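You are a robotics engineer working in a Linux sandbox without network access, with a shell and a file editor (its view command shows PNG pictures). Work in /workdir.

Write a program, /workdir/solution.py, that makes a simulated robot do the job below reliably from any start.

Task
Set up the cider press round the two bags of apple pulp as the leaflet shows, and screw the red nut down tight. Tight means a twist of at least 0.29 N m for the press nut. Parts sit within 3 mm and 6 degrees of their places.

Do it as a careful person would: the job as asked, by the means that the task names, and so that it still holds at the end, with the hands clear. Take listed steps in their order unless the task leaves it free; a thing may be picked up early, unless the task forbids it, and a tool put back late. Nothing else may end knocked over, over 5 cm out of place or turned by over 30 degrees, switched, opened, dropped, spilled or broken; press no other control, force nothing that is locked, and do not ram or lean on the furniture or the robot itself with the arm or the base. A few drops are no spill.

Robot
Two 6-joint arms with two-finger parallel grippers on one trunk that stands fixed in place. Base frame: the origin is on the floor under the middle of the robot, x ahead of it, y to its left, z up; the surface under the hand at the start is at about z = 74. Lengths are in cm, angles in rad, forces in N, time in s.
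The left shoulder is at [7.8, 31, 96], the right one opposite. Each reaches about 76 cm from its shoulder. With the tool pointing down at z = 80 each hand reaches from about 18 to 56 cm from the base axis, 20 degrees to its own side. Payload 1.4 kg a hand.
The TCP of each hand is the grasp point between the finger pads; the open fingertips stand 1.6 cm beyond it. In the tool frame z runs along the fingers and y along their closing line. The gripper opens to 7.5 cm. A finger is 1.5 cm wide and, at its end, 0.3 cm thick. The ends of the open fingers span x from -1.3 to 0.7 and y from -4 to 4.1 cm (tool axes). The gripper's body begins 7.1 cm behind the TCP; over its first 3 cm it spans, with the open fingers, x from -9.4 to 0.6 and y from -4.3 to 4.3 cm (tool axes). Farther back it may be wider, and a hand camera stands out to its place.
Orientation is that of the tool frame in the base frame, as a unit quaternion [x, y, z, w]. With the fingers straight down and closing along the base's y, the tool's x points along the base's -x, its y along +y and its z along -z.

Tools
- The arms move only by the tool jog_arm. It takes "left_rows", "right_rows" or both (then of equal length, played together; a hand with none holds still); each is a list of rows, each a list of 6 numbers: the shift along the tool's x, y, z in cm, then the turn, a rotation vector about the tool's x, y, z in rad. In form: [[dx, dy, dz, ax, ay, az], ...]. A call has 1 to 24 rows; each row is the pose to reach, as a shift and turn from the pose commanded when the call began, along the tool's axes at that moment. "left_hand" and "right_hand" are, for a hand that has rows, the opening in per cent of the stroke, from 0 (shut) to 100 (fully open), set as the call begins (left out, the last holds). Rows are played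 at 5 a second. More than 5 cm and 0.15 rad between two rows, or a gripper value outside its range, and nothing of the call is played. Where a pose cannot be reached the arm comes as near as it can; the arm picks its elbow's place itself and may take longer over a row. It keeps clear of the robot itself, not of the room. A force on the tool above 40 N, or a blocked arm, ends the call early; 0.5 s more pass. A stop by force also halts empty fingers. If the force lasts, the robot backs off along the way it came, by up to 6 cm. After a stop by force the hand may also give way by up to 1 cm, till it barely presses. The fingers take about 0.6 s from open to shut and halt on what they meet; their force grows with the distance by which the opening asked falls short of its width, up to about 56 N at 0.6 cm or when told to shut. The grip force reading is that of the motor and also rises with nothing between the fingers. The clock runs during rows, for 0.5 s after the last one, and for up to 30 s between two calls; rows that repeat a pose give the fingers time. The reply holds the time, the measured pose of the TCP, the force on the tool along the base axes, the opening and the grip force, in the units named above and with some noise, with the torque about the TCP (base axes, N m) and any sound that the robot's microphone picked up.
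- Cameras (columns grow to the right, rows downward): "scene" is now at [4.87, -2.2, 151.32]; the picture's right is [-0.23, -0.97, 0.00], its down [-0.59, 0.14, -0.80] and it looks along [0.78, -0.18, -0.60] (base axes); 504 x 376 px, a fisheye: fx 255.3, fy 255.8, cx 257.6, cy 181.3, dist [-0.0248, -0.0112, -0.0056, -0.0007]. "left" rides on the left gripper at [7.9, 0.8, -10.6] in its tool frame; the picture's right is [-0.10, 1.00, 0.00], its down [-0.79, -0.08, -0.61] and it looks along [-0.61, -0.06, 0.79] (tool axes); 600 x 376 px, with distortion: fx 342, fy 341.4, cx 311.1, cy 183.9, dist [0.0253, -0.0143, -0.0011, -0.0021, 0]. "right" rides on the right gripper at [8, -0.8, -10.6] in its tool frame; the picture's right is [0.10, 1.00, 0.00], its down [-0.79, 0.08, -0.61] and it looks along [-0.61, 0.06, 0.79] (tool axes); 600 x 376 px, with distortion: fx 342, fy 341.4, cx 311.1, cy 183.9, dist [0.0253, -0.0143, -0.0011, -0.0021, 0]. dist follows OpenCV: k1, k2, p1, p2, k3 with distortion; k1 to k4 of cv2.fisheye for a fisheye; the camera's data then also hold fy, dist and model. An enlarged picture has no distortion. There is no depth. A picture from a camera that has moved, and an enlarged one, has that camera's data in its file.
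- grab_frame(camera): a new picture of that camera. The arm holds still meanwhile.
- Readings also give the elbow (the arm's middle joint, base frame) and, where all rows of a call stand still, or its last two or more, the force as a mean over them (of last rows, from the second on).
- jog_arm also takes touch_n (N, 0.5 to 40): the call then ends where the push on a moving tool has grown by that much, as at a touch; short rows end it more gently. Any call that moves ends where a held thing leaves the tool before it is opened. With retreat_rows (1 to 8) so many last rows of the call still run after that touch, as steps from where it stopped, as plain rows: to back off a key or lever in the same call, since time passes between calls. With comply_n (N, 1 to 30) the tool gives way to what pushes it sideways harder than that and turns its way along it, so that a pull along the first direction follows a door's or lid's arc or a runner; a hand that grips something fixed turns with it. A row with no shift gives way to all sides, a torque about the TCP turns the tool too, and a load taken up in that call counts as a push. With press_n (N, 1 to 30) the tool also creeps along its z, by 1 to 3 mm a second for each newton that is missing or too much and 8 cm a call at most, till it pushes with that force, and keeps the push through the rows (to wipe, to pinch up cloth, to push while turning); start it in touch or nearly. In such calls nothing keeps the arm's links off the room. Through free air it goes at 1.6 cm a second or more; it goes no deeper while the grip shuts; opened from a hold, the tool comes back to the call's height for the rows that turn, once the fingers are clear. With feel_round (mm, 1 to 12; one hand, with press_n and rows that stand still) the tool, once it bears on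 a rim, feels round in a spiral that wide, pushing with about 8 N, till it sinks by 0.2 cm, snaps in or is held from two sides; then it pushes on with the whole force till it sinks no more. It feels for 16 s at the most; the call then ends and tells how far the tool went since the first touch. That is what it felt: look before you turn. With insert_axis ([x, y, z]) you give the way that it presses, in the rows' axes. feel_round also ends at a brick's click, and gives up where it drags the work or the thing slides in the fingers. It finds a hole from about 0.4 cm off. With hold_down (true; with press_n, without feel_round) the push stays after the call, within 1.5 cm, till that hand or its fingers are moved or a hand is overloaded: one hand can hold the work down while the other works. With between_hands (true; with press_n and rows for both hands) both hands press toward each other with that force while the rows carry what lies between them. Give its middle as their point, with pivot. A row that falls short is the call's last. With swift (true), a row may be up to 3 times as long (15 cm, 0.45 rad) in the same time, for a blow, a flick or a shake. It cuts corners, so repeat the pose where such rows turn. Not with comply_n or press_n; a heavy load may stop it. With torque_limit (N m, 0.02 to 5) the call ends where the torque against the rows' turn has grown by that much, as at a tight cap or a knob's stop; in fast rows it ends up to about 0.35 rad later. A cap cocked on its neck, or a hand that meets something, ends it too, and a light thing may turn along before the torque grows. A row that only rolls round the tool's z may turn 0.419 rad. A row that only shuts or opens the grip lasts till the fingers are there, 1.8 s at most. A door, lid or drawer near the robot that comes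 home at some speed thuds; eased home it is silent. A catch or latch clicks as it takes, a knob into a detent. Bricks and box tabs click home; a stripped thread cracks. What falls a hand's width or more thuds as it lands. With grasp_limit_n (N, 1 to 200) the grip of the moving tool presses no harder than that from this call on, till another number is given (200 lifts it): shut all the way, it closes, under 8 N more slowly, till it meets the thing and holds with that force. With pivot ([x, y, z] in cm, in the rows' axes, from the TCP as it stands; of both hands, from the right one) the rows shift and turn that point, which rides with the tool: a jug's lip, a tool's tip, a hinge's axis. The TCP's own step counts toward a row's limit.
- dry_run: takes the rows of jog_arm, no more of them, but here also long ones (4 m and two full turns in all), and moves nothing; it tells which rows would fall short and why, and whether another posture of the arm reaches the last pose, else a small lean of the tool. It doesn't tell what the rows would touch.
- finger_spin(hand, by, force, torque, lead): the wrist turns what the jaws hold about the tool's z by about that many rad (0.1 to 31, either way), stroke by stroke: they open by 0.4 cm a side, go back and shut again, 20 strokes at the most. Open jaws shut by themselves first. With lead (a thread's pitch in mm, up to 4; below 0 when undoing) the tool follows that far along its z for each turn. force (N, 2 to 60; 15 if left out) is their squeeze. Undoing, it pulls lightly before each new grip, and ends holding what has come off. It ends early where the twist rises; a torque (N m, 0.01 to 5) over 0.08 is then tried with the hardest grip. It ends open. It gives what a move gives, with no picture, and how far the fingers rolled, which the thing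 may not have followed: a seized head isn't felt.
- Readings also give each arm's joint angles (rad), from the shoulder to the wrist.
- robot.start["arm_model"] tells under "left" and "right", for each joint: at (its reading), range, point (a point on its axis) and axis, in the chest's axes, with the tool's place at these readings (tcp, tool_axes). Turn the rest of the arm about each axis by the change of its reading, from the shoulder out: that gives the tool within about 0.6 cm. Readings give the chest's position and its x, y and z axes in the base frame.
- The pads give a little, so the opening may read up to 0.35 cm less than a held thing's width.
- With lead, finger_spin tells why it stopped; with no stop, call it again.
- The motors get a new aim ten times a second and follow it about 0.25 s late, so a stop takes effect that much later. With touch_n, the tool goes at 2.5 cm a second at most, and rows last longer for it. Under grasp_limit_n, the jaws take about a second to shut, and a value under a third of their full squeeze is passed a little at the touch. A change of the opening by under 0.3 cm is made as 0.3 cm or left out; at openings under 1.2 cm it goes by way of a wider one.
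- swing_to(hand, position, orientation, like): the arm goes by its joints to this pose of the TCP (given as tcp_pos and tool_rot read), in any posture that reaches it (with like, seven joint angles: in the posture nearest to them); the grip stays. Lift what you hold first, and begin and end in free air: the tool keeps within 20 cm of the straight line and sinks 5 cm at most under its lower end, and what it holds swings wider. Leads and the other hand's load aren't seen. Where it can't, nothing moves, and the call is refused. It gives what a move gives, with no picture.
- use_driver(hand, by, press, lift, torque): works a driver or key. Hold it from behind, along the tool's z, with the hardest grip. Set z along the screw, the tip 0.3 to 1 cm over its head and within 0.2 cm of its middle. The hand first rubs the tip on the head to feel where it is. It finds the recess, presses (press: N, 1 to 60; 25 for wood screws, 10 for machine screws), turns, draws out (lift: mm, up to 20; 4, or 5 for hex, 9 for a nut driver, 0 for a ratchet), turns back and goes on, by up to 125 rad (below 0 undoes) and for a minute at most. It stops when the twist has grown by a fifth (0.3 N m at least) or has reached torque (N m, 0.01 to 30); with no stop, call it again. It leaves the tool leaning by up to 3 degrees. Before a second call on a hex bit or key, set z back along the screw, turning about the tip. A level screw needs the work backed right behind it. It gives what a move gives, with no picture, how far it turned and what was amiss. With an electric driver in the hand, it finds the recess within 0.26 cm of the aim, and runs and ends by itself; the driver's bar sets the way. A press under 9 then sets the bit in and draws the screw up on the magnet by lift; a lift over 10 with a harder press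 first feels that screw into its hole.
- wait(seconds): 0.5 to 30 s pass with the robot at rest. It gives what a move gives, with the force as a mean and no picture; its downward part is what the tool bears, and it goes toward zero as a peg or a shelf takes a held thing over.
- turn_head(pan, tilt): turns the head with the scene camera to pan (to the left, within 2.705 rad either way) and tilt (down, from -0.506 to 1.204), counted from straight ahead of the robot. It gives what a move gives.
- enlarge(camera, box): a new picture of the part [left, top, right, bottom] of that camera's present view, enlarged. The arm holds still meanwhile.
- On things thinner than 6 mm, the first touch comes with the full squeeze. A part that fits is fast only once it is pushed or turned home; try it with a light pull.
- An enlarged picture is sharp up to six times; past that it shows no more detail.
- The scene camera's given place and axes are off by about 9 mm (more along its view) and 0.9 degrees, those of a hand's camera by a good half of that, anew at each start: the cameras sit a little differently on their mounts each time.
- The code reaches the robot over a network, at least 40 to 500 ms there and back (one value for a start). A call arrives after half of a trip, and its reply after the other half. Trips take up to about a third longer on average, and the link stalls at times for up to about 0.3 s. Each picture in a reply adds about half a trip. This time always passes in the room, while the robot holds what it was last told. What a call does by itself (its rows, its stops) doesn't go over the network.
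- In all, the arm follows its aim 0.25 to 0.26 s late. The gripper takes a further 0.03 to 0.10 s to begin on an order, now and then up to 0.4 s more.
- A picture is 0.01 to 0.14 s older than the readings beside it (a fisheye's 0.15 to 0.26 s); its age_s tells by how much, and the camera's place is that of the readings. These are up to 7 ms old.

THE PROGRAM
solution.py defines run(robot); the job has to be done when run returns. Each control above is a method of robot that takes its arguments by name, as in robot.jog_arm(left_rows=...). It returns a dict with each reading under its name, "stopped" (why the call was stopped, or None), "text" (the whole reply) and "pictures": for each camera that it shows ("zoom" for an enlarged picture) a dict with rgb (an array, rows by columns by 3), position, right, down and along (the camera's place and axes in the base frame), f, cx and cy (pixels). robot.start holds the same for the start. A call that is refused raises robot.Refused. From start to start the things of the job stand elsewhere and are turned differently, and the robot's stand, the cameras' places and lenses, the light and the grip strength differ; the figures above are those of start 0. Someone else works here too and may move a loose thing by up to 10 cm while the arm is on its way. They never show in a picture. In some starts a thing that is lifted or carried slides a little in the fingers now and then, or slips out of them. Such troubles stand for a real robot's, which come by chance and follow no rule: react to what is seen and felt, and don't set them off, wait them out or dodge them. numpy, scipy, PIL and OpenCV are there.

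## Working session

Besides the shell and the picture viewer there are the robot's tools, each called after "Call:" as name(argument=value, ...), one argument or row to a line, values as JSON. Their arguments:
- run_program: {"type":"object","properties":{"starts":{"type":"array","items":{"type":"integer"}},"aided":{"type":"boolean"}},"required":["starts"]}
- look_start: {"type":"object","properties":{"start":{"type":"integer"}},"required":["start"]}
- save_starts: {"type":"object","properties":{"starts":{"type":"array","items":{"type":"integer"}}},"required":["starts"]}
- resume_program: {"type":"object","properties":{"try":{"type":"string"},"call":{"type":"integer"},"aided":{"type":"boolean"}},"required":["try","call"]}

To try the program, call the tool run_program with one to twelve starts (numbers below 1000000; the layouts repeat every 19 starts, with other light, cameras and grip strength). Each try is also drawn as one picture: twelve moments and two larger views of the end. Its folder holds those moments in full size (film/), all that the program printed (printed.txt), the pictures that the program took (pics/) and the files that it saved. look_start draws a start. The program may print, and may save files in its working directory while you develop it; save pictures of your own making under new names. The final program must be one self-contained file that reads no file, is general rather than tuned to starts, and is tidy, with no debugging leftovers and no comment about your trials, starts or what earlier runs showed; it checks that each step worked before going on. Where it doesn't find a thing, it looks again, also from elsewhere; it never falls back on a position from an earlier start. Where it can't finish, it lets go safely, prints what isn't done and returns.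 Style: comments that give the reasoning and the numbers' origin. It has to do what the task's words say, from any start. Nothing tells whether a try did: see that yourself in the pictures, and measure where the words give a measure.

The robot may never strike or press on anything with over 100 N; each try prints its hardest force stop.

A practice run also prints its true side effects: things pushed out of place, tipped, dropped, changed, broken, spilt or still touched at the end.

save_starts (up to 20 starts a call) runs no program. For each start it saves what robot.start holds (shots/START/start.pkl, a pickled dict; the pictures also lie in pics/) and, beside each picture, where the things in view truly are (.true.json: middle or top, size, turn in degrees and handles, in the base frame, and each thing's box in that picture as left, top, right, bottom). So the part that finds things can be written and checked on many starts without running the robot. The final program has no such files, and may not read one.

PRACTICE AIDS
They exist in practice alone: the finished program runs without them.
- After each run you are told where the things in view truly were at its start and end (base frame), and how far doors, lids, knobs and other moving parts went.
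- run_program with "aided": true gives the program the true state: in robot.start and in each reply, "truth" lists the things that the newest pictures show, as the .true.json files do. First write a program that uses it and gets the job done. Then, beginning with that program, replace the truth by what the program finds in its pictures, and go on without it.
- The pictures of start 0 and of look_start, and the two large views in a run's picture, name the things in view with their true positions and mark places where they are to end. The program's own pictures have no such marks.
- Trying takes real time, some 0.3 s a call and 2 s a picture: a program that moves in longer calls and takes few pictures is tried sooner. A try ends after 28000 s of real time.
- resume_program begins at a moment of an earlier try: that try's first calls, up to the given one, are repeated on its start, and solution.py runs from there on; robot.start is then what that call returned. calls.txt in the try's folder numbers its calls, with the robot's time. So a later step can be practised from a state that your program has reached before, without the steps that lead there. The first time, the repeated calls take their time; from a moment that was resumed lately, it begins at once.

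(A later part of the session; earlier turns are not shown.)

```bash
cd /workdir && cat src/f_plan.py
```

```text
# --------------------------------------------------------------------------
# Planning: which hand takes a part how, and by which way it goes
# --------------------------------------------------------------------------

FAR = 3.0       # clearances beyond this are all as good
GAPE = 1.5      # by how much the fingers open wider than what they are to take
LET_GO = 0.7    # and than what they let go of, at the least
SKEW_GAPE = 0.03    # and wider for each degree that they stand askew
AWKWARD = 10    # the cost from which a plan leaves hardly any room for errors
RANDOM = np.random.default_rng(0)   # one stream for all plans, so that a second try goes another way
# The plate on which the arms stand juts out over the table.
BASE_PLATE = Node(np.eye(4), shape=Shape().box((-20, -40, 70), (15, 40, 85), edges=None).finish(120))


def clearance(arm, T, width, bodies, load=None):
    """For each tool pose, the least gap between the bodies and the arm with its load."""
    balls = gripper_balls(width)
    if load:
        points = apply(load.T, load.kind.points)
        balls = np.vstack([balls, np.c_[points, np.zeros(len(points))]])
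    elbow, forearm, wrist = np.moveaxis(arm_points(arm.side, inverse(arm.side, T)), 1, 0)
    links = np.stack([wrist] + [forearm + k * (elbow - forearm) for k in (0, 0.15, 0.3, 0.5)], 1)
    points = np.concatenate([apply(T, balls[:, :3]), links], 1).reshape(-1, 3)
    radii = np.tile(np.r_[balls[:, 3], np.full(5, 4.5)], len(T))
    # Only the fingertips may come close to the table, as trays have rims and holders.
    gaps = points[:, 2] - radii - TABLE - np.where(radii > 0.45, 1.6, 0)
    for body in bodies:
        corners = apply(body.world, body.shape.corners)
        for group, radius in ((radii <= 1, 1), (radii > 1, 4.5)):
            near = in_box(points, corners.min(0) - FAR - radius, corners.max(0) + FAR + radius)
            near = near[group[near]]
            found = body.shape.distance(apply(inv(body.world), points[near]), FAR + radius)
            gaps[near] = np.minimum(gaps[near], found - radii[near])
    # The camera on its stalk can also meet the arm's own forearm.
    camera = T[:, :3] @ np.r_[CAMERA_BALL[:3], 1]
    own = np.linalg.norm(links[:, 1:] - camera[:, None], axis=-1).min(1) - 7.5
    return np.minimum(np.minimum(gaps.reshape(len(T), -1).min(1), 3 * own), FAR)


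def backed_off(T, distance):
    """The tool drawn back, half along its fingers and half upward."""
    return pose(T[..., :3, :3], T[..., :3, 3] + distance * unit(EZ - T[..., :3, 2]))


def raised(T, height):
    return shift(z=height) @ T


def stand_off(kind):
    """How far back the fingertips are well clear of a part that they are to take."""
    return 5.5 if kind in (BAG, STAVE) else 4.5


class Grips:
    """Ways in which one arm may hold a part: the tool's poses on it, the widths, and what each costs so far.

    skew: by how many degrees the fingers close askew on it.
    """

    def __init__(self, arm, T, widths, costs, skew=0):
        good = np.flatnonzero(np.isfinite(costs))
        good = good[np.argsort(costs[good])]
        self.arm, self.T, self.widths, self.costs, self.skew = arm, T[good], widths[good], costs[good], skew

    def plus(self, costs):
        return Grips(self.arm, self.T, self.widths, self.costs + costs, self.skew)

    def only(self, index):
        return Grips(self.arm, self.T[index], self.widths[index], self.costs[index], self.skew)

    def few(self, count=14):
        """The cheapest of each attitude."""
        attitudes = np.rint(self.T[:, :3, 1:3].reshape(-1, 6) * 8) + 0.0
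        return self.only(np.sort(np.unique(attitudes, axis=0, return_index=True)[1])[:count])

    @property
    def cost(self):
        return self.costs.min(initial=np.inf)


def all_grips(arm, kind, skew=0):
    """Fingers that close askew turn the part, or hold it by two edges; that serves where nothing else reaches."""
    if not skew:
        return Grips(arm, kind.grips, kind.widths, kind.costs)
    pads = kind.grips @ shift(*PAD)
    turns = rot(rad(skew) * np.r_[np.eye(3), -np.eye(3)])[:, None]
    T = pose(turns @ pads[:, :3, :3], pads[:, :3, 3]) @ shift(*-PAD)
    costs = np.where(dot(T[..., :3, 1], pads[:, :3, 1]) < 0.999, kind.costs, np.inf)
    return Grips(arm, T.reshape(-1, 4, 4), np.tile(kind.widths + SKEW_GAPE * skew, 6), costs.ravel(), skew)


def present_grip(arm):
    return Grips(arm, inv(arm.held.T)[None], np.array([arm.width]), np.zeros(1))


def strain(arm, ways, widths):
    """The cost of ways (lists of tool poses) for the joints: they like room, and a tool that hangs down."""
    room = arm.leeway(ways, np.reshape(widths, (-1, 1))).min(1)
    lean = np.degrees(np.arccos(-ways[:, 0, 2, 2].clip(-1, 1)))
    # A grip never comes out quite as planned, so the limits are eased once the part is in the hand.
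    cost = 6 * np.maximum(0.3 - room, 0) + 200 * np.maximum(0.05 - room, 0) + (lean / 45) ** 2
    for T in arm.shunned:
        distance, angle = gap(T, ways[:, 0])
        cost += 4 * np.exp(-(distance / 3) ** 2 - (angle / 0.4) ** 2)
    return np.where(room > (0.0 if arm.held else 0.02), cost, np.inf)


def rate(arm, ways, widths, bodies, graze=0.0):
    """The cost of each way with the gaps that it leaves; infinite where it can't be gone."""
    cost = strain(arm, ways, widths) if len(ways) else np.zeros(0)
    for width in np.unique(widths):
        chosen = np.flatnonzero(np.isfinite(cost) & (widths == width))
        if len(chosen):
            free = clearance(arm, ways[chosen].reshape(-1, 4, 4), width, bodies).reshape(len(chosen), -1).min(1)
            cost[chosen] += np.where(free + graze > (-0.3 if arm.held else -0.1),
                                     3 * np.maximum(0.8 - free, 0) + 30 * np.maximum(0.1 - graze - free, 0), np.inf)
    return cost


def pick_costs(grips, thing, bodies):
    """The cost of taking a thing where it lies, by each of the grips."""
    T = thing.world @ grips.T
    cost, down = np.full(len(T), np.inf), T[:, 2, 2] < -0.25
    if down.any():
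        ways = [backed_off(T[down], k * stand_off(thing.kind)) for k in (0, 0.25, 0.6, 1)] + [raised(T[down], 3)]
        cost[down] = rate(grips.arm, np.stack(ways, 1), np.minimum(grips.widths[down] + GAPE, STROKE), bodies)
    return cost


def way_to(place, T):
    """The tool's poses on the way into a place and out again; T is its pose in the place's frame."""
    way_in = [place.world @ shift(*offset) @ T for offset in place.way_in]
    seated = place.world @ shift(z=place.drop) @ T
    halves = [(a + b) / 2 for a, b in zip(way_in, way_in[1:] + [seated])]
    return np.stack([seated] + way_in + halves + [backed_off(seated, k * stand_off(place.kind)) for k in (0.4, 1)], -3)


def put_costs(grips, place, bodies):
    """The cost of setting a part into a place, for each of the turns that will do and each grip."""
    T = place.turns[:, None] @ grips.T
    down = (place.world @ T)[..., 2, 2] < -0.25
    costs = np.full(down.shape, np.inf)
    if down.any():
        # A round part has the same few poses over and over; each is rated once.
        widths = np.broadcast_to(grips.widths, down.shape)[down]
        _, first, same = np.unique(np.c_[T[down].reshape(-1, 16), widths].round(3) + 0.0, axis=0,
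                                   return_index=True, return_inverse=True)
        costs[down] = rate(grips.arm, way_to(place, T[down][first]), widths[first] + LET_GO, bodies,
                           place.graze)[same.ravel()]
    return costs


def resting_place(bench, thing, holds, onward=None):
    """A bare spot to which one of the holds can bring a thing, and from which an onward grip can take it.

    Returns the cost, that hold and the place. Spots are first ranked by the joints' strain alone, which is quick.
    """
    kind, bodies = thing.kind, bench.obstacles(thing)
    spots = bench.ground().spots(thing)
    spots = spots[RANDOM.permutation(len(spots))[:900]]
    holds, onward = [grips.few() for grips in holds], [grips.few() for grips in onward or []]
    turns = kind.alike[::1 + len(kind.alike) // 7]

    def rough(options):
        best = np.full(len(spots), np.inf)
        for grips in options:
            T = (turns[:, None] @ grips.T).reshape(-1, 4, 4)
            for grip, width, cost in zip(T, *np.tile([grips.widths, grips.costs], len(turns))):
                if len(spots) and (spots[0] @ grip)[2, 2] < -0.25:
                    ways = np.stack([spots @ grip, raised(spots @ grip, 4)], 1)
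                    best = np.minimum(best, cost + strain(grips.arm, ways, width + GAPE))
        return best

    # A spot hard by other things would leave no room for the hand.
    points = apply(spots, kind.points[::4])
    room = np.min([body.shape.distance(apply(inv(body.world), points.reshape(-1, 3)), 6.0) for body in bodies],
                  axis=0).reshape(points.shape[:2]).min(1)
    estimates = rough(holds) + (rough(onward) if onward else 0) + np.where(room > 1, 0.4 * (6 - room), np.inf)
    best = np.inf, None, None
    for count, k in enumerate(np.argsort(estimates)[:120]):
        if not np.isfinite(estimates[k]) or (count > 15 and best[0] < estimates[k] + 3):
            break
        place = Place(kind, spots[k], ((0, 0, 2.6), (0, 0, 0.9)))
        hold = min((grips.plus(put_costs(grips, place, bodies).min(0)) for grips in holds), key=lambda g: g.cost)
        cost = hold.cost + 0.4 * (6 - room[k])
        if onward and cost < best[0]:
            cost += min(grips.plus(pick_costs(grips, Node(spots[k] @ turn, kind=kind), bodies)).cost
                        for grips in onward for turn in turns)
        if cost < best[0]:
            best = cost, hold, place
    return best


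def plan(bench, place, things):
    """How to get one of the things into a place, or nearer to that: the cost, the thing, its grips, and where it goes."""
    bodies = bench.obstacles()
    held = [arm for arm in bench.arms if arm.held]
    onward = [grips.plus(put_costs(grips, place, bench.obstacles(*things[:len(things) == 1])).min(0))
              for grips in (all_grips(arm, place.kind) for arm in bench.arms)]
    if held:
        grips = present_grip(held[0])
        direct = [(held[0].held, grips.plus(put_costs(grips, place, bodies).min(0)))]
    else:
        direct = [(thing, grips.plus(pick_costs(grips, thing, bodies)))
                  for thing in things for grips in onward]
    thing, grips = min(direct, key=lambda option: option[1].cost)
    best = grips.cost, thing, grips, place
    # If one hand can't do it in one go, or only barely, the part is set down on the way and taken anew.
    for skew in (0,) if held else (0, 15, 30, 45):
        if best[0] < (np.inf if skew else AWKWARD):
            break
        holds = {thing: [present_grip(held[0])] if held else
                 [grips.plus(pick_costs(grips, thing, bodies))
                  for grips in (all_grips(arm, place.kind, skew) for arm in bench.arms)] for thing in things}
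        for thing in sorted(holds, key=lambda thing: min(grips.cost for grips in holds[thing]))[:2]:
            if any(len(grips.T) for grips in holds[thing]):
                cost, grips, spot = resting_place(bench, thing, holds[thing], onward)
                if cost + 1 < best[0]:
                    best = cost + 1, thing, grips, spot
    return best


def way_up(arm, q, width, bodies):
    """Joint angles that lead straight up from these until the hand and its load are in the clear."""
    heights = np.arange(0, 12.1, 1.0)
    T = np.array([raised(arm.errors.true_pose(q), height) for height in heights])
    path, room = arm.errors.joints_for(T), clearance(arm, T, width, bodies, arm.held)
    barred = (room < min(room[0] - 0.1, 0.4)) | (slack(arm.side, path, width) < min(slack(arm.side, q, width) - 0.01, 0.05))
    merit = np.where(np.cumsum(barred) > 0, -np.inf, np.minimum(room, 2.2) - 0.07 * heights)
    return np.r_[[q], path[1:merit.argmax() + 1]]


def find_path(arm, start, goal, width, bodies):
    """Joint angles that lead from start to goal: a tree grows from each, over random poses, until they meet."""
    end_poses = arm.errors.true_pose(np.array([start, goal]))
    end_room = clearance(arm, end_poses, width, bodies, arm.held)
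    least_slack = min(slack(arm.side, np.array([start, goal]), width).min() - 0.01, 0.05)

    def free(q):
        # Fast moves stray by a centimetre, hence the margin; less will do near the slow ends.
        T = arm.errors.true_pose(q)
        distance, angle = gap(T[:, None], end_poses)
        needed = (end_room - 0.15 + 0.15 * (distance + 8 * angle)).min(1).clip(max=margin)
        return (clearance(arm, T, width, bodies, arm.held) > needed) & (slack(arm.side, q, width) > least_slack)

    def length(a, b):
        return np.linalg.norm((a - b) * [40, 40, 30, 18, 18, 10], axis=-1)     # each joint's usual lever

    def passable(a, b):
        count = int(length(a, b) / 1.3) + 2
        q = a + np.outer(np.arange(1, count) / count, b - a)
        return free(q[(count - 2) % 6 // 2::6]).all() and free(q).all()

    def shortened(route):
        if len(route) < 3:
            return route
        last = next(k for k in range(len(route) - 1, 0, -1) if k == 1 or passable(route[0], route[k]))
        return route[:1] + shortened(route[last:])

    for margin, count in ((1.8, 80), (1.2, 250), (0.6, 500)):
        if passable(start, goal):
            return np.array([goal])
        T = arm.errors.true_pose(start + np.outer(RANDOM.uniform(-0.3, 1.3, count).clip(0, 1), goal - start))
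        wander = RANDOM.normal(size=(count, 6)) * [6, 6, 3, 0.2, 0.2, 0.3] * np.linspace(0.1, 2 / margin, count)[:, None]
        T = pose(rot(wander[:, 3:]) @ T[:, :3, :3], T[:, :3, 3] + wander[:, :3] + np.outer(RANDOM.uniform(0, 13, count), EZ))
        upward = np.array([raised(end, height) for height in (3, 6, 9, 12) for end in end_poses])
        nodes = arm.errors.joints_for(np.r_[upward, T])
        nodes = nodes[slack(arm.side, nodes, width) > 0.05]
        trees = [[start]], [[goal]]     # each holds the routes from its root
        for node in nodes[free(nodes)] if len(nodes) else []:
            joined = []
            for tree in trees:
                nearest = sorted(tree, key=lambda route: length(route[-1], node))[:2]
                route = next((route for route in nearest if passable(route[-1], node)), None)
                if route:
                    tree.append(route + [node])
                    joined.append(route)
            if len(joined) == 2:
                return np.array(shortened(joined[0] + [node] + joined[1][::-1])[1:])
    raise Trouble(f"no free way for the {arm.name} arm")
```

```bash
cd /workdir && cat src/g_bench.py
```

```text
# --------------------------------------------------------------------------
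# What is where: kept up to date from the scene camera and the hands' cameras
# --------------------------------------------------------------------------

class Bench:
    """The robot and the things before it. The world is the scene camera's, levelled on the pan."""

    def __init__(self, robot):
        self.robot = robot
        self.arms = [Arm(robot, "left"), Arm(robot, "right")]
        self.eye = self.view = self.fence = self.area = None
        self.pan = Node(np.eye(4), kind=PAN)
        self.things, self.phantoms = [], []
        self.changed = True     # whether anything was moved since the last panorama

    def obstacles(self, *ignored):
        known = [BASE_PLATE] + ([self.fence, self.pan] + self.things if self.fence else [])
        return [body for body in known if body not in ignored + tuple(arm.held for arm in self.arms)]

    def travel(self, arm, q, opening=None):
        """Takes an arm to joint angles by a free way, after the other has made room."""
        for other in self.arms:
            if other is not arm and q is not arm.rest:
                self.park(other)
        width = arm.width if opening is None else max(arm.width, opening)
        bodies = self.obstacles()
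        up, down = (way_up(arm, end, width, bodies) for end in (arm.q, q))
        across = find_path(arm, up[-1], down[-1], width, bodies)
        if len(up) > 1:
            arm.follow(up[1:], 1.5)
        arm.trim = arm.trim * (arm.held is not None) * np.r_[EZ, 0, 0, 0]
        for corner in across:
            arm.follow([corner], opening=opening)
        if len(down) > 1:
            arm.settle(arm.errors.true_pose(down[-1]), 0.3)
            arm.follow(down[-2::-1], 1.2)

    def park(self, arm):
        if np.abs(arm.q - arm.rest).max() > 0.1:
            self.travel(arm, arm.rest)
        if arm.adrift:
            arm.swing_home()

    def zoom(self, centre, half):
        """An enlargement of the scene camera's view, about these tangents of the viewing angles."""
        box = fisheye_box(self.robot.start["pictures"]["scene"], centre - half, centre + half)
        return self.robot.enlarge(camera="scene", box=box)["pictures"]["zoom"]

    def panorama(self):
        """The whole table in eight enlargements, with both arms out of the way."""
        for arm in self.arms:
            self.park(arm)
        if self.eye is None:
            self.robot.turn_head(pan=0.0, tilt=1.0)
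        tiles = [self.zoom(np.array(centre), 0.225) for centre in itertools.product((-0.6, -0.2, 0.2, 0.6), (-0.2, 0.22))]
        picture = stitch(tiles, (-0.81, -0.41), (0.81, 0.43))
        self.eye = self.eye or Node(camera_pose(picture))
        self.view, self.changed = View(picture, self.eye), False
        return self.view

    def ground(self):
        view = self.panorama() if self.changed else self.view
        return Ground(view, self.obstacles(), self.area)

    def survey(self):
        """Checks every known thing against a new panorama, and looks for those that are missing."""
        view = self.panorama()
        self.relocate_pan(view)
        for thing in self.loose():
            others = [body for body in [self.pan] + self.things if body is not thing]
            probe = Node(thing.world, kind=thing.kind)
            share, count = agreement([settle(view, probe, others, spread((0.15, 0.15, 0), (0, 0, 2), probe.T))])
            if thing.quality < SURE or (count > 25 and share < 0.5):
                self.things.remove(thing)
        finder = Finder(view, [self.pan] + self.things, self.phantoms)
        self.things += finder.accept(SURE)
        self.fence = find_fence(view, self.pan, self.things)
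        if self.area is None:
            # The table reaches at least as far as the parts on it do, and the trays a little farther.
            points = np.vstack([apply(thing.world, thing.kind.points)[:, :2] for thing in [self.pan] + self.things])
            self.area = np.array([points.min(0) - 2, points.max(0) + 2])
            self.area[0, 0] = table_edge(view, self.pan, points[:, 0].min()) + 1
        self.things += finder.accept(LIKELY, self.on_table)
        self.things += Finder(view, [self.pan] + self.things, self.phantoms, True).accept(LIKELY, self.on_table)

    def on_table(self, thing):
        x, y = thing.T[:2, 3]
        return x > self.area[0, 0] - 3 and self.area[0, 1] - 12 < y < self.area[1, 1] + 12 \
            and self.fence.shape.distance(thing.T[None, :3, 3])[0] > 0

    def complete(self):
        return len(self.things) == sum(kind.count for kind in KINDS)

    def hunt(self):
        """Looks from the hands' cameras, at each tray and before and behind the pan, for what the head doesn't see."""
        for (ahead, aside, turn), arm in itertools.product(((0, 30, -30), (0, 38, 30), (16, 8, 0), (-10, 8, 0)), self.arms):
            if self.complete() or any(arm.held for arm in self.arms):
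                break
            picture = self.peer(arm, self.pan.T[:3, 3] + [ahead, aside * arm.side, 3], STROKE, turn * arm.side, 0, 0)
            view = picture and View(picture, arm.camera)
            if view and self.look(arm, [view])[1] > 0.55:
                for fallen in (False, True):
                    self.things += Finder(view, [self.pan] + self.things, self.phantoms, fallen).accept(SURE, self.on_table)

    def loose(self, kind=None):
        """The things that are neither in the press nor in a hand."""
        return [thing for thing in self.things if thing.parent is None and kind in (None, thing.kind)]

    def relocate_pan(self, view):
        start, first = self.pan.T, self.pan.doubt is None
        if not first:
            outline = settle(view, self.pan, self.things, spread((0.3, 0.3, 0), (0, 0, 1.5)))
            if agreement([outline])[0] > 0.7:
                return face_pan(view, self.pan, self.things)
        if not find_pan(view, self.pan, self.things, level_camera=first):
            self.pan.T = start
            raise Trouble("the pan isn't to be seen")
        self.pan.doubt = spread((0.04, 0.04, 0), (0, 0, 0.15))

    def grab(self, arm, thing=None):
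        """A view of the hand's camera; and one of a thing from the head, as the first hardly tells its distance."""
        views = [View(self.robot.grab_frame(camera=arm.name)["pictures"][arm.name], arm.camera)]
        if thing:
            seen = (inv(self.eye.T) @ thing.world)[:3, 3]
            views.append(View(self.zoom(seen[:2] / seen[2], 0.17), self.eye))
        return views

    def look(self, arm, views, focus=None, prior=None):
        """Fits the hand's pose, and one thing's within a prior, to the views.

        Returns the share of that thing's outline which is found, and the same for all the rest.
        """
        bodies = [self.pan] + self.things + arm.parts
        eye = arm.camera.world[:3, 3]
        around = [body for body in [self.pan] + self.things
                  if body is not focus and np.linalg.norm(body.world[:3, 3] - eye) < 45]
        priors = {arm.hand: root(arm.errors.prior(arm.q)[0]), **{body: body.doubt for body in around}}
        if focus:
            priors[focus] = focus.doubt if prior is None else prior
        means = {node: node.T for node in priors}

        def outlines(things, views):
            return [Outline(view, thing, bodies + arm.bulk() * (view.camera is self.eye))
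                    for view in views for thing in things]

        for scale in (1, 0.35) if np.abs(priors[arm.hand][3:]).max() > 0.015 else (1,):
            search(outlines(around, views[:1]), arm.hand, scale * priors[arm.hand], 800)
        for scale in (1, 0.3) if focus else ():
            search(outlines([focus], views), focus, scale * priors[focus], 800)
        own, others = outlines([focus] * bool(focus), views), outlines(around, views[:1])
        covariances = refine(own + others + outlines(arm.fingers + around, views[1:]), priors, means)
        # The arm's bulk is only roughly known, so what the head fails to see doesn't count against the thing.
        share = max(share * min(count / 20, 1) for share, count in (agreement(own), agreement(own[:1])))
        rest, count = agreement(others)
        rest = rest if count > 40 else share
        self.note(arm, views, focus, share, rest, means, covariances)
        if rest > 0.55:
            arm.errors.learn(arm.q, arm.hand.T, covariances[arm.hand])
        arm.hand.T = arm.errors.true_pose(arm.q)
        for node in around + [focus] * bool(focus):
            if node is focus and share > 0.55:
                node.doubt = root(2 * covariances[node])
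            elif node is not self.pan or rest <= 0.55:
                node.T = means[node]
        return share, rest

    def choose(self, arm, views, thing, guesses, prior):
        """Fits a thing from each of several guesses, and leaves it where most of its outline is found."""
        bodies, fits = [self.pan] + self.things + arm.parts, []
        for thing.T in guesses:
            for scale in (1, 0.3):
                outlines = [Outline(view, thing, bodies + arm.bulk() * (view.camera is self.eye)) for view in views]
                search(outlines, thing, scale * prior(thing.T), 300)
            refine(outlines, {thing: prior(thing.T)})
            share, count = agreement(outlines)
            fits.append(((share - 0.5) * np.sqrt(count), thing.T))
        thing.T = max(fits, key=lambda fit: fit[0])[1]

    def note(self, *args):
        pass

    def peer(self, arm, target, opening, turn, pitch, roll):
        """A picture of a point from the hand's camera, at about these angles; None where the arm can't get there."""
        heading = np.degrees(np.arctan2(*(target - shoulder(arm.side))[1::-1]))
        # The point is to lie some 30 cm before the camera, in the part of the picture above the fingers.
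        T = np.array([tool_pose(target, heading + turn, pitch + more, roll) @ shift(5, 0, -back)
                      for more in (0, 12, 24, 36) for back in (24, 21, 18)])
        good = (arm.leeway(T, STROKE) > 0.12) & (clearance(arm, T, STROKE, self.obstacles()) >= FAR)
        if not good.any():
            return None
        self.travel(arm, arm.errors.joints_for(T[good.argmax()]), opening)
        arm.take_in(self.robot.wait(seconds=0.7))
        return self.robot.grab_frame(camera=arm.name)["pictures"][arm.name]

    def calibrate(self, arm):
        """Learns the arm's errors from views of the pan, and the camera's mount from its own fingers."""
        shots = []
        for opening_and_angles in ((2.5, 0, 30, 0), (5.0, 25, 12, 15), (3.5, -25, 20, -15)):
            picture = self.peer(arm, self.pan.T[:3, 3] + 4 * EZ, *opening_and_angles)
            if picture:
                shots.append((picture, arm.width))
                self.fit_mount(arm, shots)
                self.look(arm, [View(picture, arm.camera)])

    def fit_mount(self, arm, shots):
        hand = Node(np.eye(4))
        camera, prior = Node(arm.camera.T, hand), spread(0.45, 0.3)
        rigs = [(View(picture, camera), [Node(shift(y=side * width / 2), hand, FINGER_SHAPES[side]) for side in (1, -1)])
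                for picture, width in shots]

        def outlines():
            return [Outline(view, finger, fingers) for view, fingers in rigs for finger in fingers]

        for scale in (1.1, 0.6, 0.2) if len(shots) == 1 else (0.2,):
            search(outlines(), camera, scale * prior)
        refine(outlines(), {camera: prior}, {camera: arm.mount})
        arm.camera.T = camera.T
```

```bash
cd /workdir && cat src/h_work.py src/i_job.py
```

```text
# --------------------------------------------------------------------------
# Taking a part and setting it into a place
# --------------------------------------------------------------------------

NEARLY = 1.0    # a part that is no farther than this from its place is shifted there without being taken out


def grasp(bench, thing, grips):
    """Closes the fingers on a thing by the best of the grips; returns the thing's pose in the hand."""
    arm, kind, grip, width = grips.arm, thing.kind, grips.T[0], grips.widths[0]
    opening = min(width + GAPE, STROKE)

    def target(back):
        return backed_off(thing.world @ grip, back)

    arm.intent = target(0)
    bench.travel(arm, arm.errors.joints_for(target(stand_off(kind))), opening)
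    for back, extra in ((stand_off(kind), spread((0.3, 0.3, 0), (0, 0, 3), thing.world)), (2.0, np.zeros((6, 0)))):
        arm.move(target(back))
        arm.settle(target(back), 0.25)
        if bench.look(arm, bench.grab(arm), thing, np.c_[thing.doubt, extra])[0] < 0.55:
            bench.phantoms.append(thing.world)
            thing.quality = 0.0
            raise Trouble(f"the {kind.name} isn't where it was seen")
        thing.quality = 1.0
    bench.changed = True
    for back, within in ((0.5, 0.15), (0.0, 0.1)):
        arm.move(target(back), 0.5)
        arm.settle(target(back), within, tries=3)
    hold = inv(arm.hand.T) @ thing.world
    arm.grip(0)
    if not -0.6 - SKEW_GAPE * grips.skew < arm.width - width < 0.6:
        arm.grip(opening)
        arm.move(target(stand_off(kind)))
        raise Trouble(f"the fingers didn't close on the {kind.name}")
    # The pads square the part up and centre it; along their faces it stays as it was.
    return from_row(to_row(hold @ grip) * [1, 0, 1, 0, 1, 0]) @ inv(grip)


def pick(bench, thing, grips, lift=3.0):
    """Takes a thing and lifts it."""
    arm = grips.arm
    thing.T = grasp(bench, thing, grips)
    thing.parent, thing.doubt, arm.held = arm.hand, None, thing
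    arm.move(raised(arm.hand.T, lift), 0.6)


def check_hold(bench, arm, askew=False):
    """Looks how the held thing lies in the fingers, and where the hand is."""
    thing = arm.held
    loose = 3 if thing.kind in (BAG, HOOP) else 1
    usual = spread((0.15, 0.04 * loose, 0.15), (0.5 * loose, 1.2 * loose, 0.5 * loose), thing.T, PAD)
    views = bench.grab(arm, thing)
    share, rest = (0, 0) if askew else bench.look(
        arm, views, thing, usual if thing.doubt is None else np.c_[thing.doubt, 0.4 * usual])
    if share < 0.6:
        # It has turned or slid between the pads, by however much.
        turns = [np.zeros(3)] + [angle * axis for axis in np.eye(3) for angle in (-44, -33, -22, -11, 11, 22, 33, 44)]
        guesses = [shift(*PAD) @ turned(*turn) @ shift(*-PAD) @ thing.T for turn in turns]
        bench.choose(arm, views, thing, guesses, lambda T: spread((0.5, 0.15, 0.6), 4, T, PAD))
        share, rest = bench.look(arm, views, thing, spread(0.15, 2, thing.T, PAD))
    if share < 0.6:
        raise Trouble(f"the {thing.kind.name} isn't in the fingers as it was")
    if rest < 0.55:
        raise Trouble("the things round the hand aren't where they were seen")


def foot_of(arm):
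    """The middle of the held thing's underside, in the hand's frame."""
    points = apply(arm.held.T, arm.held.kind.points)
    heights = points @ arm.hand.T[2, :3]
    return points[heights < heights.min() + 0.5].mean(0)


def lower(arm, target, end, entry, wiggles=()):
    """Creeps down from free air until the hand is `end` over the target or is held up; returns its height.

    The arm is soft: 4.5 mm more lag than in free air is a push of a few newtons. Held up
    by that, it rubs the part in ever wider circles (wiggles: their radii) until it slips in.
    It steers only down to `entry`, from where the part is led.
    """
    foot, wiggles = foot_of(arm), list(wiggles)
    start = height = aim = -arm.miss(target, foot)[2]
    lag = 1.2       # as much as friction may swallow before the arm sets out
    while height > end:
        if height - aim < lag + 0.45:
            step = 0.25 if min(start - height, height - end) < 0.9 else 0.5
            aim -= step
            path = shift(z=aim)[None]
        elif wiggles and height > end + 0.55:
            step, angles = np.inf, np.linspace(0, 2 * np.pi, 10)
            radii = wiggles.pop(0) * (angles < 6.2)
            path = pose(p=np.c_[radii * np.cos(1.125 * angles), radii * np.sin(1.125 * angles), np.full(10, aim)])
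        else:
            break
        arm.follow(arm.errors.joints_for(path @ target), 0.4)
        miss = arm.miss(target, foot)
        moved, height = height + miss[2], -miss[2]
        print("     %.2f %.2f lag %.2f" % (aim, height, height - aim), miss[:2], arm.force, "w" * (step > 9))
        if moved > 0.5 * step:
            lag = height - aim
            arm.trim[:2] += 0.7 * miss[:2] * (height > entry)
    return height


def seat(bench, arm, place):
    """Brings the held thing into a place, still holding it; returns the turn in which it will lie."""
    thing, costs = arm.held, put_costs(present_grip(arm), place, bench.obstacles())[:, 0]
    if not np.isfinite(costs.min()):
        raise Trouble(f"the {thing.kind.name} is held so that it can't be set down there")
    nearly = place.error(thing)[0] < NEARLY and not place.led
    goal = place.turns[gap(place.world @ place.turns, thing.world)[1].argmin() if nearly else costs.argmin()]

    def target(offset=(0, 0, 0)):
        return place.world @ shift(*offset) @ goal @ inv(thing.T)

    def aim_at(offset, speed, aside=0.0):
        arm.move(target(offset), speed)
        arm.settle(target(offset), 0.15, foot_of(arm))
        check_hold(bench, arm)
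        bias = shift(*aside * unit((thing.world - arm.camera.world)[:2, 3]))
        arm.settle(bias @ target(offset), 0.05, foot_of(arm), 8)
        return bias

    arm.intent = target()
    if not nearly:
        first, hover = place.way_in
        bench.travel(arm, arm.errors.joints_for(target(first)))
        arm.settle(target(first), 0.2, foot_of(arm))
        check_hold(bench, arm)
        bench.changed = True
        # Trays and the table differ by 4 mm, so a part that is only set down is lowered until it is felt to stand.
        end = -0.7 if place.base is None else place.drop + (-0.1 if place.led else 0.25)
        entry, wiggles = (hover[2] - 0.4, (0.4, 0.7)) if place.led else (-np.inf, ())
        # If it doesn't go in, it is tried a little nearer and farther, as the hand's camera judges that least well.
        for aside in (0, 0, 0.25, -0.25, 0.5, -0.5) if place.led else (0, 0.12, -0.12, 0.25):
            height = lower(arm, aim_at(hover, 0.6, aside) @ target(), end, entry, wiggles)
            if height < place.drop + (0.45 if place.base else 0.8):
                break
        else:
            arm.move(target(hover))
            raise Trouble(f"the {thing.kind.name} doesn't go down into its place")
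    if place.base and not place.led:
        aim_at((0, 0, place.drop), 0.4)
    return goal


def let_go(bench, arm, base, back):
    """Opens the fingers, as far as leaves them the most room on both sides, and draws them back."""
    if arm.held:
        arm.held.hang_on(base)
    # The command is eased to where the hand is, or the arm would spring when the fingers open.
    arm.follow([arm.q], 0.4)
    arm.held = None
    way = np.array([backed_off(arm.hand.T, distance) for distance in (0, 0.75, 1.5, back)])
    openings = np.minimum(arm.width + LET_GO + np.arange(0.1, 1.5, 0.3), STROKE)
    arm.grip(max(openings, key=lambda opening: clearance(arm, way, opening, bench.obstacles()).min().round(2)))
    arm.move(way[2], 0.4)
    arm.move(way[3])
    arm.intent = None


def set_down(bench, arm):
    """Lowers the held thing onto whatever is under it, and lets go; the last resort."""
    height = apply(arm.held.world, arm.held.kind.points)[:, 2].min() - TABLE
    try:
        lower(arm, raised(arm.hand.T, -height), -0.7, -np.inf)
        let_go(bench, arm, None, 5.0)
    except (Trouble, bench.robot.Refused) as trouble:
        print(f"Trouble: {trouble}")


def put(bench, arm, place):
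    """Sets the held thing into a place, lets go, and looks where it has come to rest."""
    thing = arm.held
    goal = seat(bench, arm, place)
    let_go(bench, arm, place.base, stand_off(thing.kind))
    thing.T, thing.doubt, place.thing = place.T @ goal, spread(0.15, 1.5), thing
    views = bench.grab(arm, thing)
    for prior in (spread((0.2, 0.2, 0.15), (1, 1, 2), thing.world), spread(0.7, 7)):
        if bench.look(arm, views, thing, prior)[0] > 0.6:
            return
    raise Trouble(f"the {thing.kind.name} didn't stay where it was put")


# --------------------------------------------------------------------------
# Moving the pan, and screwing the nut down
# --------------------------------------------------------------------------

WITHIN_REACH = 47.5     # with the spindle farther out than this, the places behind it can't be reached
TIGHT = 0.45            # N m; the task asks for 0.29, and the reading is only good to about 0.1


def way_to_draw(bench):
    """How far the pan should be drawn towards the robot, without its rim passing the table's edge."""
    beyond = max((inv(arm.errors.base(arm.errors.state)) @ bench.pan.T)[0, 3] for arm in bench.arms) - WITHIN_REACH
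    return min(beyond + 2.5, bench.pan.T[0, 3] - 10.5 - bench.area[0, 0]) if beyond > 0 else 0.0


def draw_pan_near(bench):
    """Slides the pan towards the robot by its rim; pulled by the spindle, it would tip."""
    pan = bench.pan
    goal = shift(-way_to_draw(bench)) @ pan.T
    options = []
    for arm in bench.arms:
        grips = all_grips(arm, PAN)
        site = (pan.T @ grips.T)[:, :2, 3] - pan.T[:2, 3]
        aside = np.abs(np.arctan2(site[:, 1], -site[:, 0]))     # pulled off its middle, it swings round
        options.append(grips.plus(5 * aside + pick_costs(grips, pan, bench.obstacles())
                                  + pick_costs(grips, Node(goal, kind=PAN), bench.obstacles(pan))))
    grips = min(options, key=lambda grips: grips.cost)
    if not np.isfinite(grips.cost):
        raise Trouble("no hand can draw the pan near")
    arm, hold = grips.arm, grasp(bench, pan, grips)
    target = shift(goal[0, 3] - pan.T[0, 3]) @ arm.hand.T
    arm.move(target, 0.5)
    # The arm gives by some 6 cm before the pan follows; at 9 cm, about 25 N, something is in the way.
    while arm.miss(target, PAD)[0] < -0.5 and arm.trim[0] > -9:
        arm.trim[:2] += arm.miss(target, PAD)[:2].clip((-2, -0.5), (2, 0.5))
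        arm.follow([arm.errors.joints_for(target)], 0.4)
    arm.trim[:2] = 0
    moved = arm.hand.T @ hold
    pan.T = flat(*moved[:2, 3], TABLE, yaw_of(moved))
    let_go(bench, arm, None, 5.0)
    bench.survey()


def best_stroke(bench, nut):
    """The grip on the nut that allows the longest turn clockwise, and that turn (rad)."""
    angles = rad(np.arange(0, 201, 10))
    turned_nut = nut.world @ pose(rot(-angles[:, None] * EZ))
    options = []
    for arm in bench.arms:
        grips = all_grips(arm, NUT)
        grips = grips.plus(pick_costs(grips, nut, bench.obstacles()))
        if len(grips.T):
            T = turned_nut @ grips.T[:, None]
            free = arm.leeway(T, STROKE) > 0.07
            free &= arm.leeway(backed_off(T, stand_off(NUT)), STROKE) > 0.03
            arcs = angles[np.cumprod(free, axis=1).sum(1).clip(1) - 1]
            idle = np.abs(arm.q - arm.rest).max() < 0.1     # changing hands takes time
            costs = 0.3 * grips.costs - np.minimum(arcs, np.pi) + 0.5 * idle
            k = costs.argmin()
            options.append((costs[k], grips.only([k]), min(arcs[k], np.pi)))
    if not options or min(options, key=lambda option: option[0])[2] < 0.3:
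        raise Trouble("no hand can turn the nut")
    return min(options, key=lambda option: option[0])[1:]


def turn_nut(bench, nut):
    """Gives the nut one stroke; returns by how much it turned (rad), and the twist at the end."""
    grips, arc = best_stroke(bench, nut)
    arm, hold = grips.arm, grasp(bench, nut, grips)
    hold = inv(arm.hand.T) @ nut.world
    start, angle, before, twist = nut.world, 0.0, arm.moment[2], 0.0
    for goal in np.linspace(0, arc, int(arc / 0.55) + 2)[1:]:
        # A light push makes the thread take, and lets the hand follow the nut down.
        sunk = (arm.hand.T @ hold)[2, 3] - start[2, 3] - 0.35
        path = shift(z=sunk) @ start @ pose(rot(-np.linspace(angle, goal, 5)[1:, None] * EZ)) @ inv(hold)
        arm.follow(arm.errors.joints_for(path), 1.0, torque_limit=TIGHT)
        angle, twist = goal, arm.moment[2] - before
        print("   turn %.2f" % goal, arm.miss(path[-1], hold[:3, 3]), arm.force, arm.moment, arm.reply["stopped"])
        if arm.reply["stopped"] or twist > 0.7:
            break
    now = arm.hand.T @ hold
    nut.place(shift(z=now[2, 3] - start[2, 3]) @ start @ flat(yaw=yaw_of(inv(start) @ now)))
    nut.doubt, stopped = spread((0.03, 0.03, 0.15), (0.3, 0.3, 4)), arm.reply["stopped"] or twist > 0.7
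    let_go(bench, arm, None, stand_off(NUT))
    return -wrap(yaw_of(inv(start) @ now) + np.pi / 2) + np.pi / 2, bool(stopped)


# --------------------------------------------------------------------------
# The job
# --------------------------------------------------------------------------

TRIES = 5       # for each part


class Job:
    """Works through the leaflet. After any trouble it takes stock and goes on from what it then sees."""

    def __init__(self, robot):
        self.bench = Bench(robot)
        self.steps = leaflet_steps(self.bench.pan)
        self.calibrated, self.tight, self.draws = False, False, 0

    def do(self):
        self.persist(self.prepare)
        for step in self.steps:
            # The far places come first, as the hand has to reach over the near ones.
            for place in sorted(step, key=lambda place: -place.world[0, 3]):
                self.persist(self.fill, place)
        self.persist(self.tighten)

    def persist(self, action, *arguments):
        for tries_left in range(TRIES - 1, -1, -1):
            try:
                if tries_left < TRIES - 1:
                    self.recover()
                return action(*arguments)
            except (Trouble, self.bench.robot.Refused) as trouble:
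                print(f"Trouble: {trouble}")
                if not tries_left:
                    raise

    def recover(self):
        bench = self.bench
        for arm in bench.arms:
            if arm.intent is not None:
                arm.shunned.append(arm.intent)
            arm.intent = None
            if arm.held and arm.width < arm.held.kind.widths.min() - 0.6:
                bench.things.remove(arm.held)   # it has slipped out; the survey looks for it
                arm.held = None
        bench.survey()
        if self.calibrated:
            bench.hunt()

    def prepare(self):
        bench = self.bench
        if not self.calibrated:
            bench.survey()
            for arm in bench.arms:
                bench.calibrate(arm)
            self.calibrated = True
        bench.hunt()    # a part that isn't known would be run into

    def fill(self, place):
        """Gets a part into a place, by way of a resting place if need be, and puts it right if it sits off."""
        bench = self.bench
        for _ in range(10):
            if place.thing:
                distance, angle = place.error(place.thing)
                print("  placed", place.kind.name, "%.2f cm %.1f deg" % (distance, np.degrees(angle)))
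                if place.filled():
                    return
                place.leeway += 0.04
            held = [arm.held for arm in bench.arms if arm.held]
            things = held or [place.thing] * bool(place.thing) or bench.loose(place.kind)
            if not things:
                raise Trouble(f"a {place.kind.name} is missing")
            cost, thing, grips, goal = plan(bench, place, things)
            # A far pan leaves room before it to pass the bags from hand to hand; all else needs it near.
            if not held and self.draws < 3 and way_to_draw(bench) > 1.5 and (place.kind is not BAG or cost > AWKWARD):
                self.draws += 1
                draw_pan_near(bench)
                continue
            if not np.isfinite(cost):
                raise Trouble(f"no hand can bring a {place.kind.name} to its place")
            print("plan", place.kind.name, grips.arm.name, "%.1f %.1f" % (cost, grips.cost), grips.skew, thing.world[:3, 3], "->", goal.world[:3, 3], goal is place)
            if thing.quality < SURE and bench.changed:
                bench.survey()      # with fewer things in the way, a doubtful one shows better
                continue
            if not held:
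                nearly = goal is place and not place.led and place.error(thing)[0] < NEARLY - 0.3
                pick(bench, thing, grips, place.drop if nearly else 3.0)
                place.thing = None
                if grips.skew:
                    check_hold(bench, grips.arm, askew=True)
                    continue
            put(bench, grips.arm, goal)
        raise Trouble(f"the {place.kind.name} doesn't get into its place")

    def tighten(self):
        nut = self.steps[-1][0].thing
        for _ in range(40):
            angle, stopped = turn_nut(self.bench, nut)
            print("stroke %.2f" % angle, stopped, nut.T[:3, 3])
            if stopped and angle < 0.3:
                self.tight = True
                return
        raise Trouble("the nut doesn't get tight")

    def leave(self, arm):
        """Empties a hand and takes it out of the way."""
        bench = self.bench
        if arm.held:
            spot = resting_place(bench, arm.held, [present_grip(arm)])[2]
            if spot:
                put(bench, arm, spot)
            else:
                set_down(bench, arm)
        bench.park(arm)

    def undone(self):
        kinds = [place.kind.name for step in self.steps for place in step if not place.filled()]
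        return [f"{kinds.count(name)} x {name} not in place" for name in dict.fromkeys(kinds)] \
            + ["the nut isn't tight"] * (not self.tight)


def run(robot):
    job = Job(robot)
    try:
        job.do()
    except (Trouble, robot.Refused) as trouble:
        print(f"Giving up: {trouble}")
    for arm in sorted(job.bench.arms, key=lambda arm: arm.held is None):
        try:
            job.leave(arm)
        except (Trouble, robot.Refused) as trouble:
            print(f"Trouble: {trouble}")
            if arm.held:
                set_down(job.bench, arm)
    print("Not done: " + "; ".join(job.undone()) if job.undone() else "The press is set up and the nut is tight.")
```

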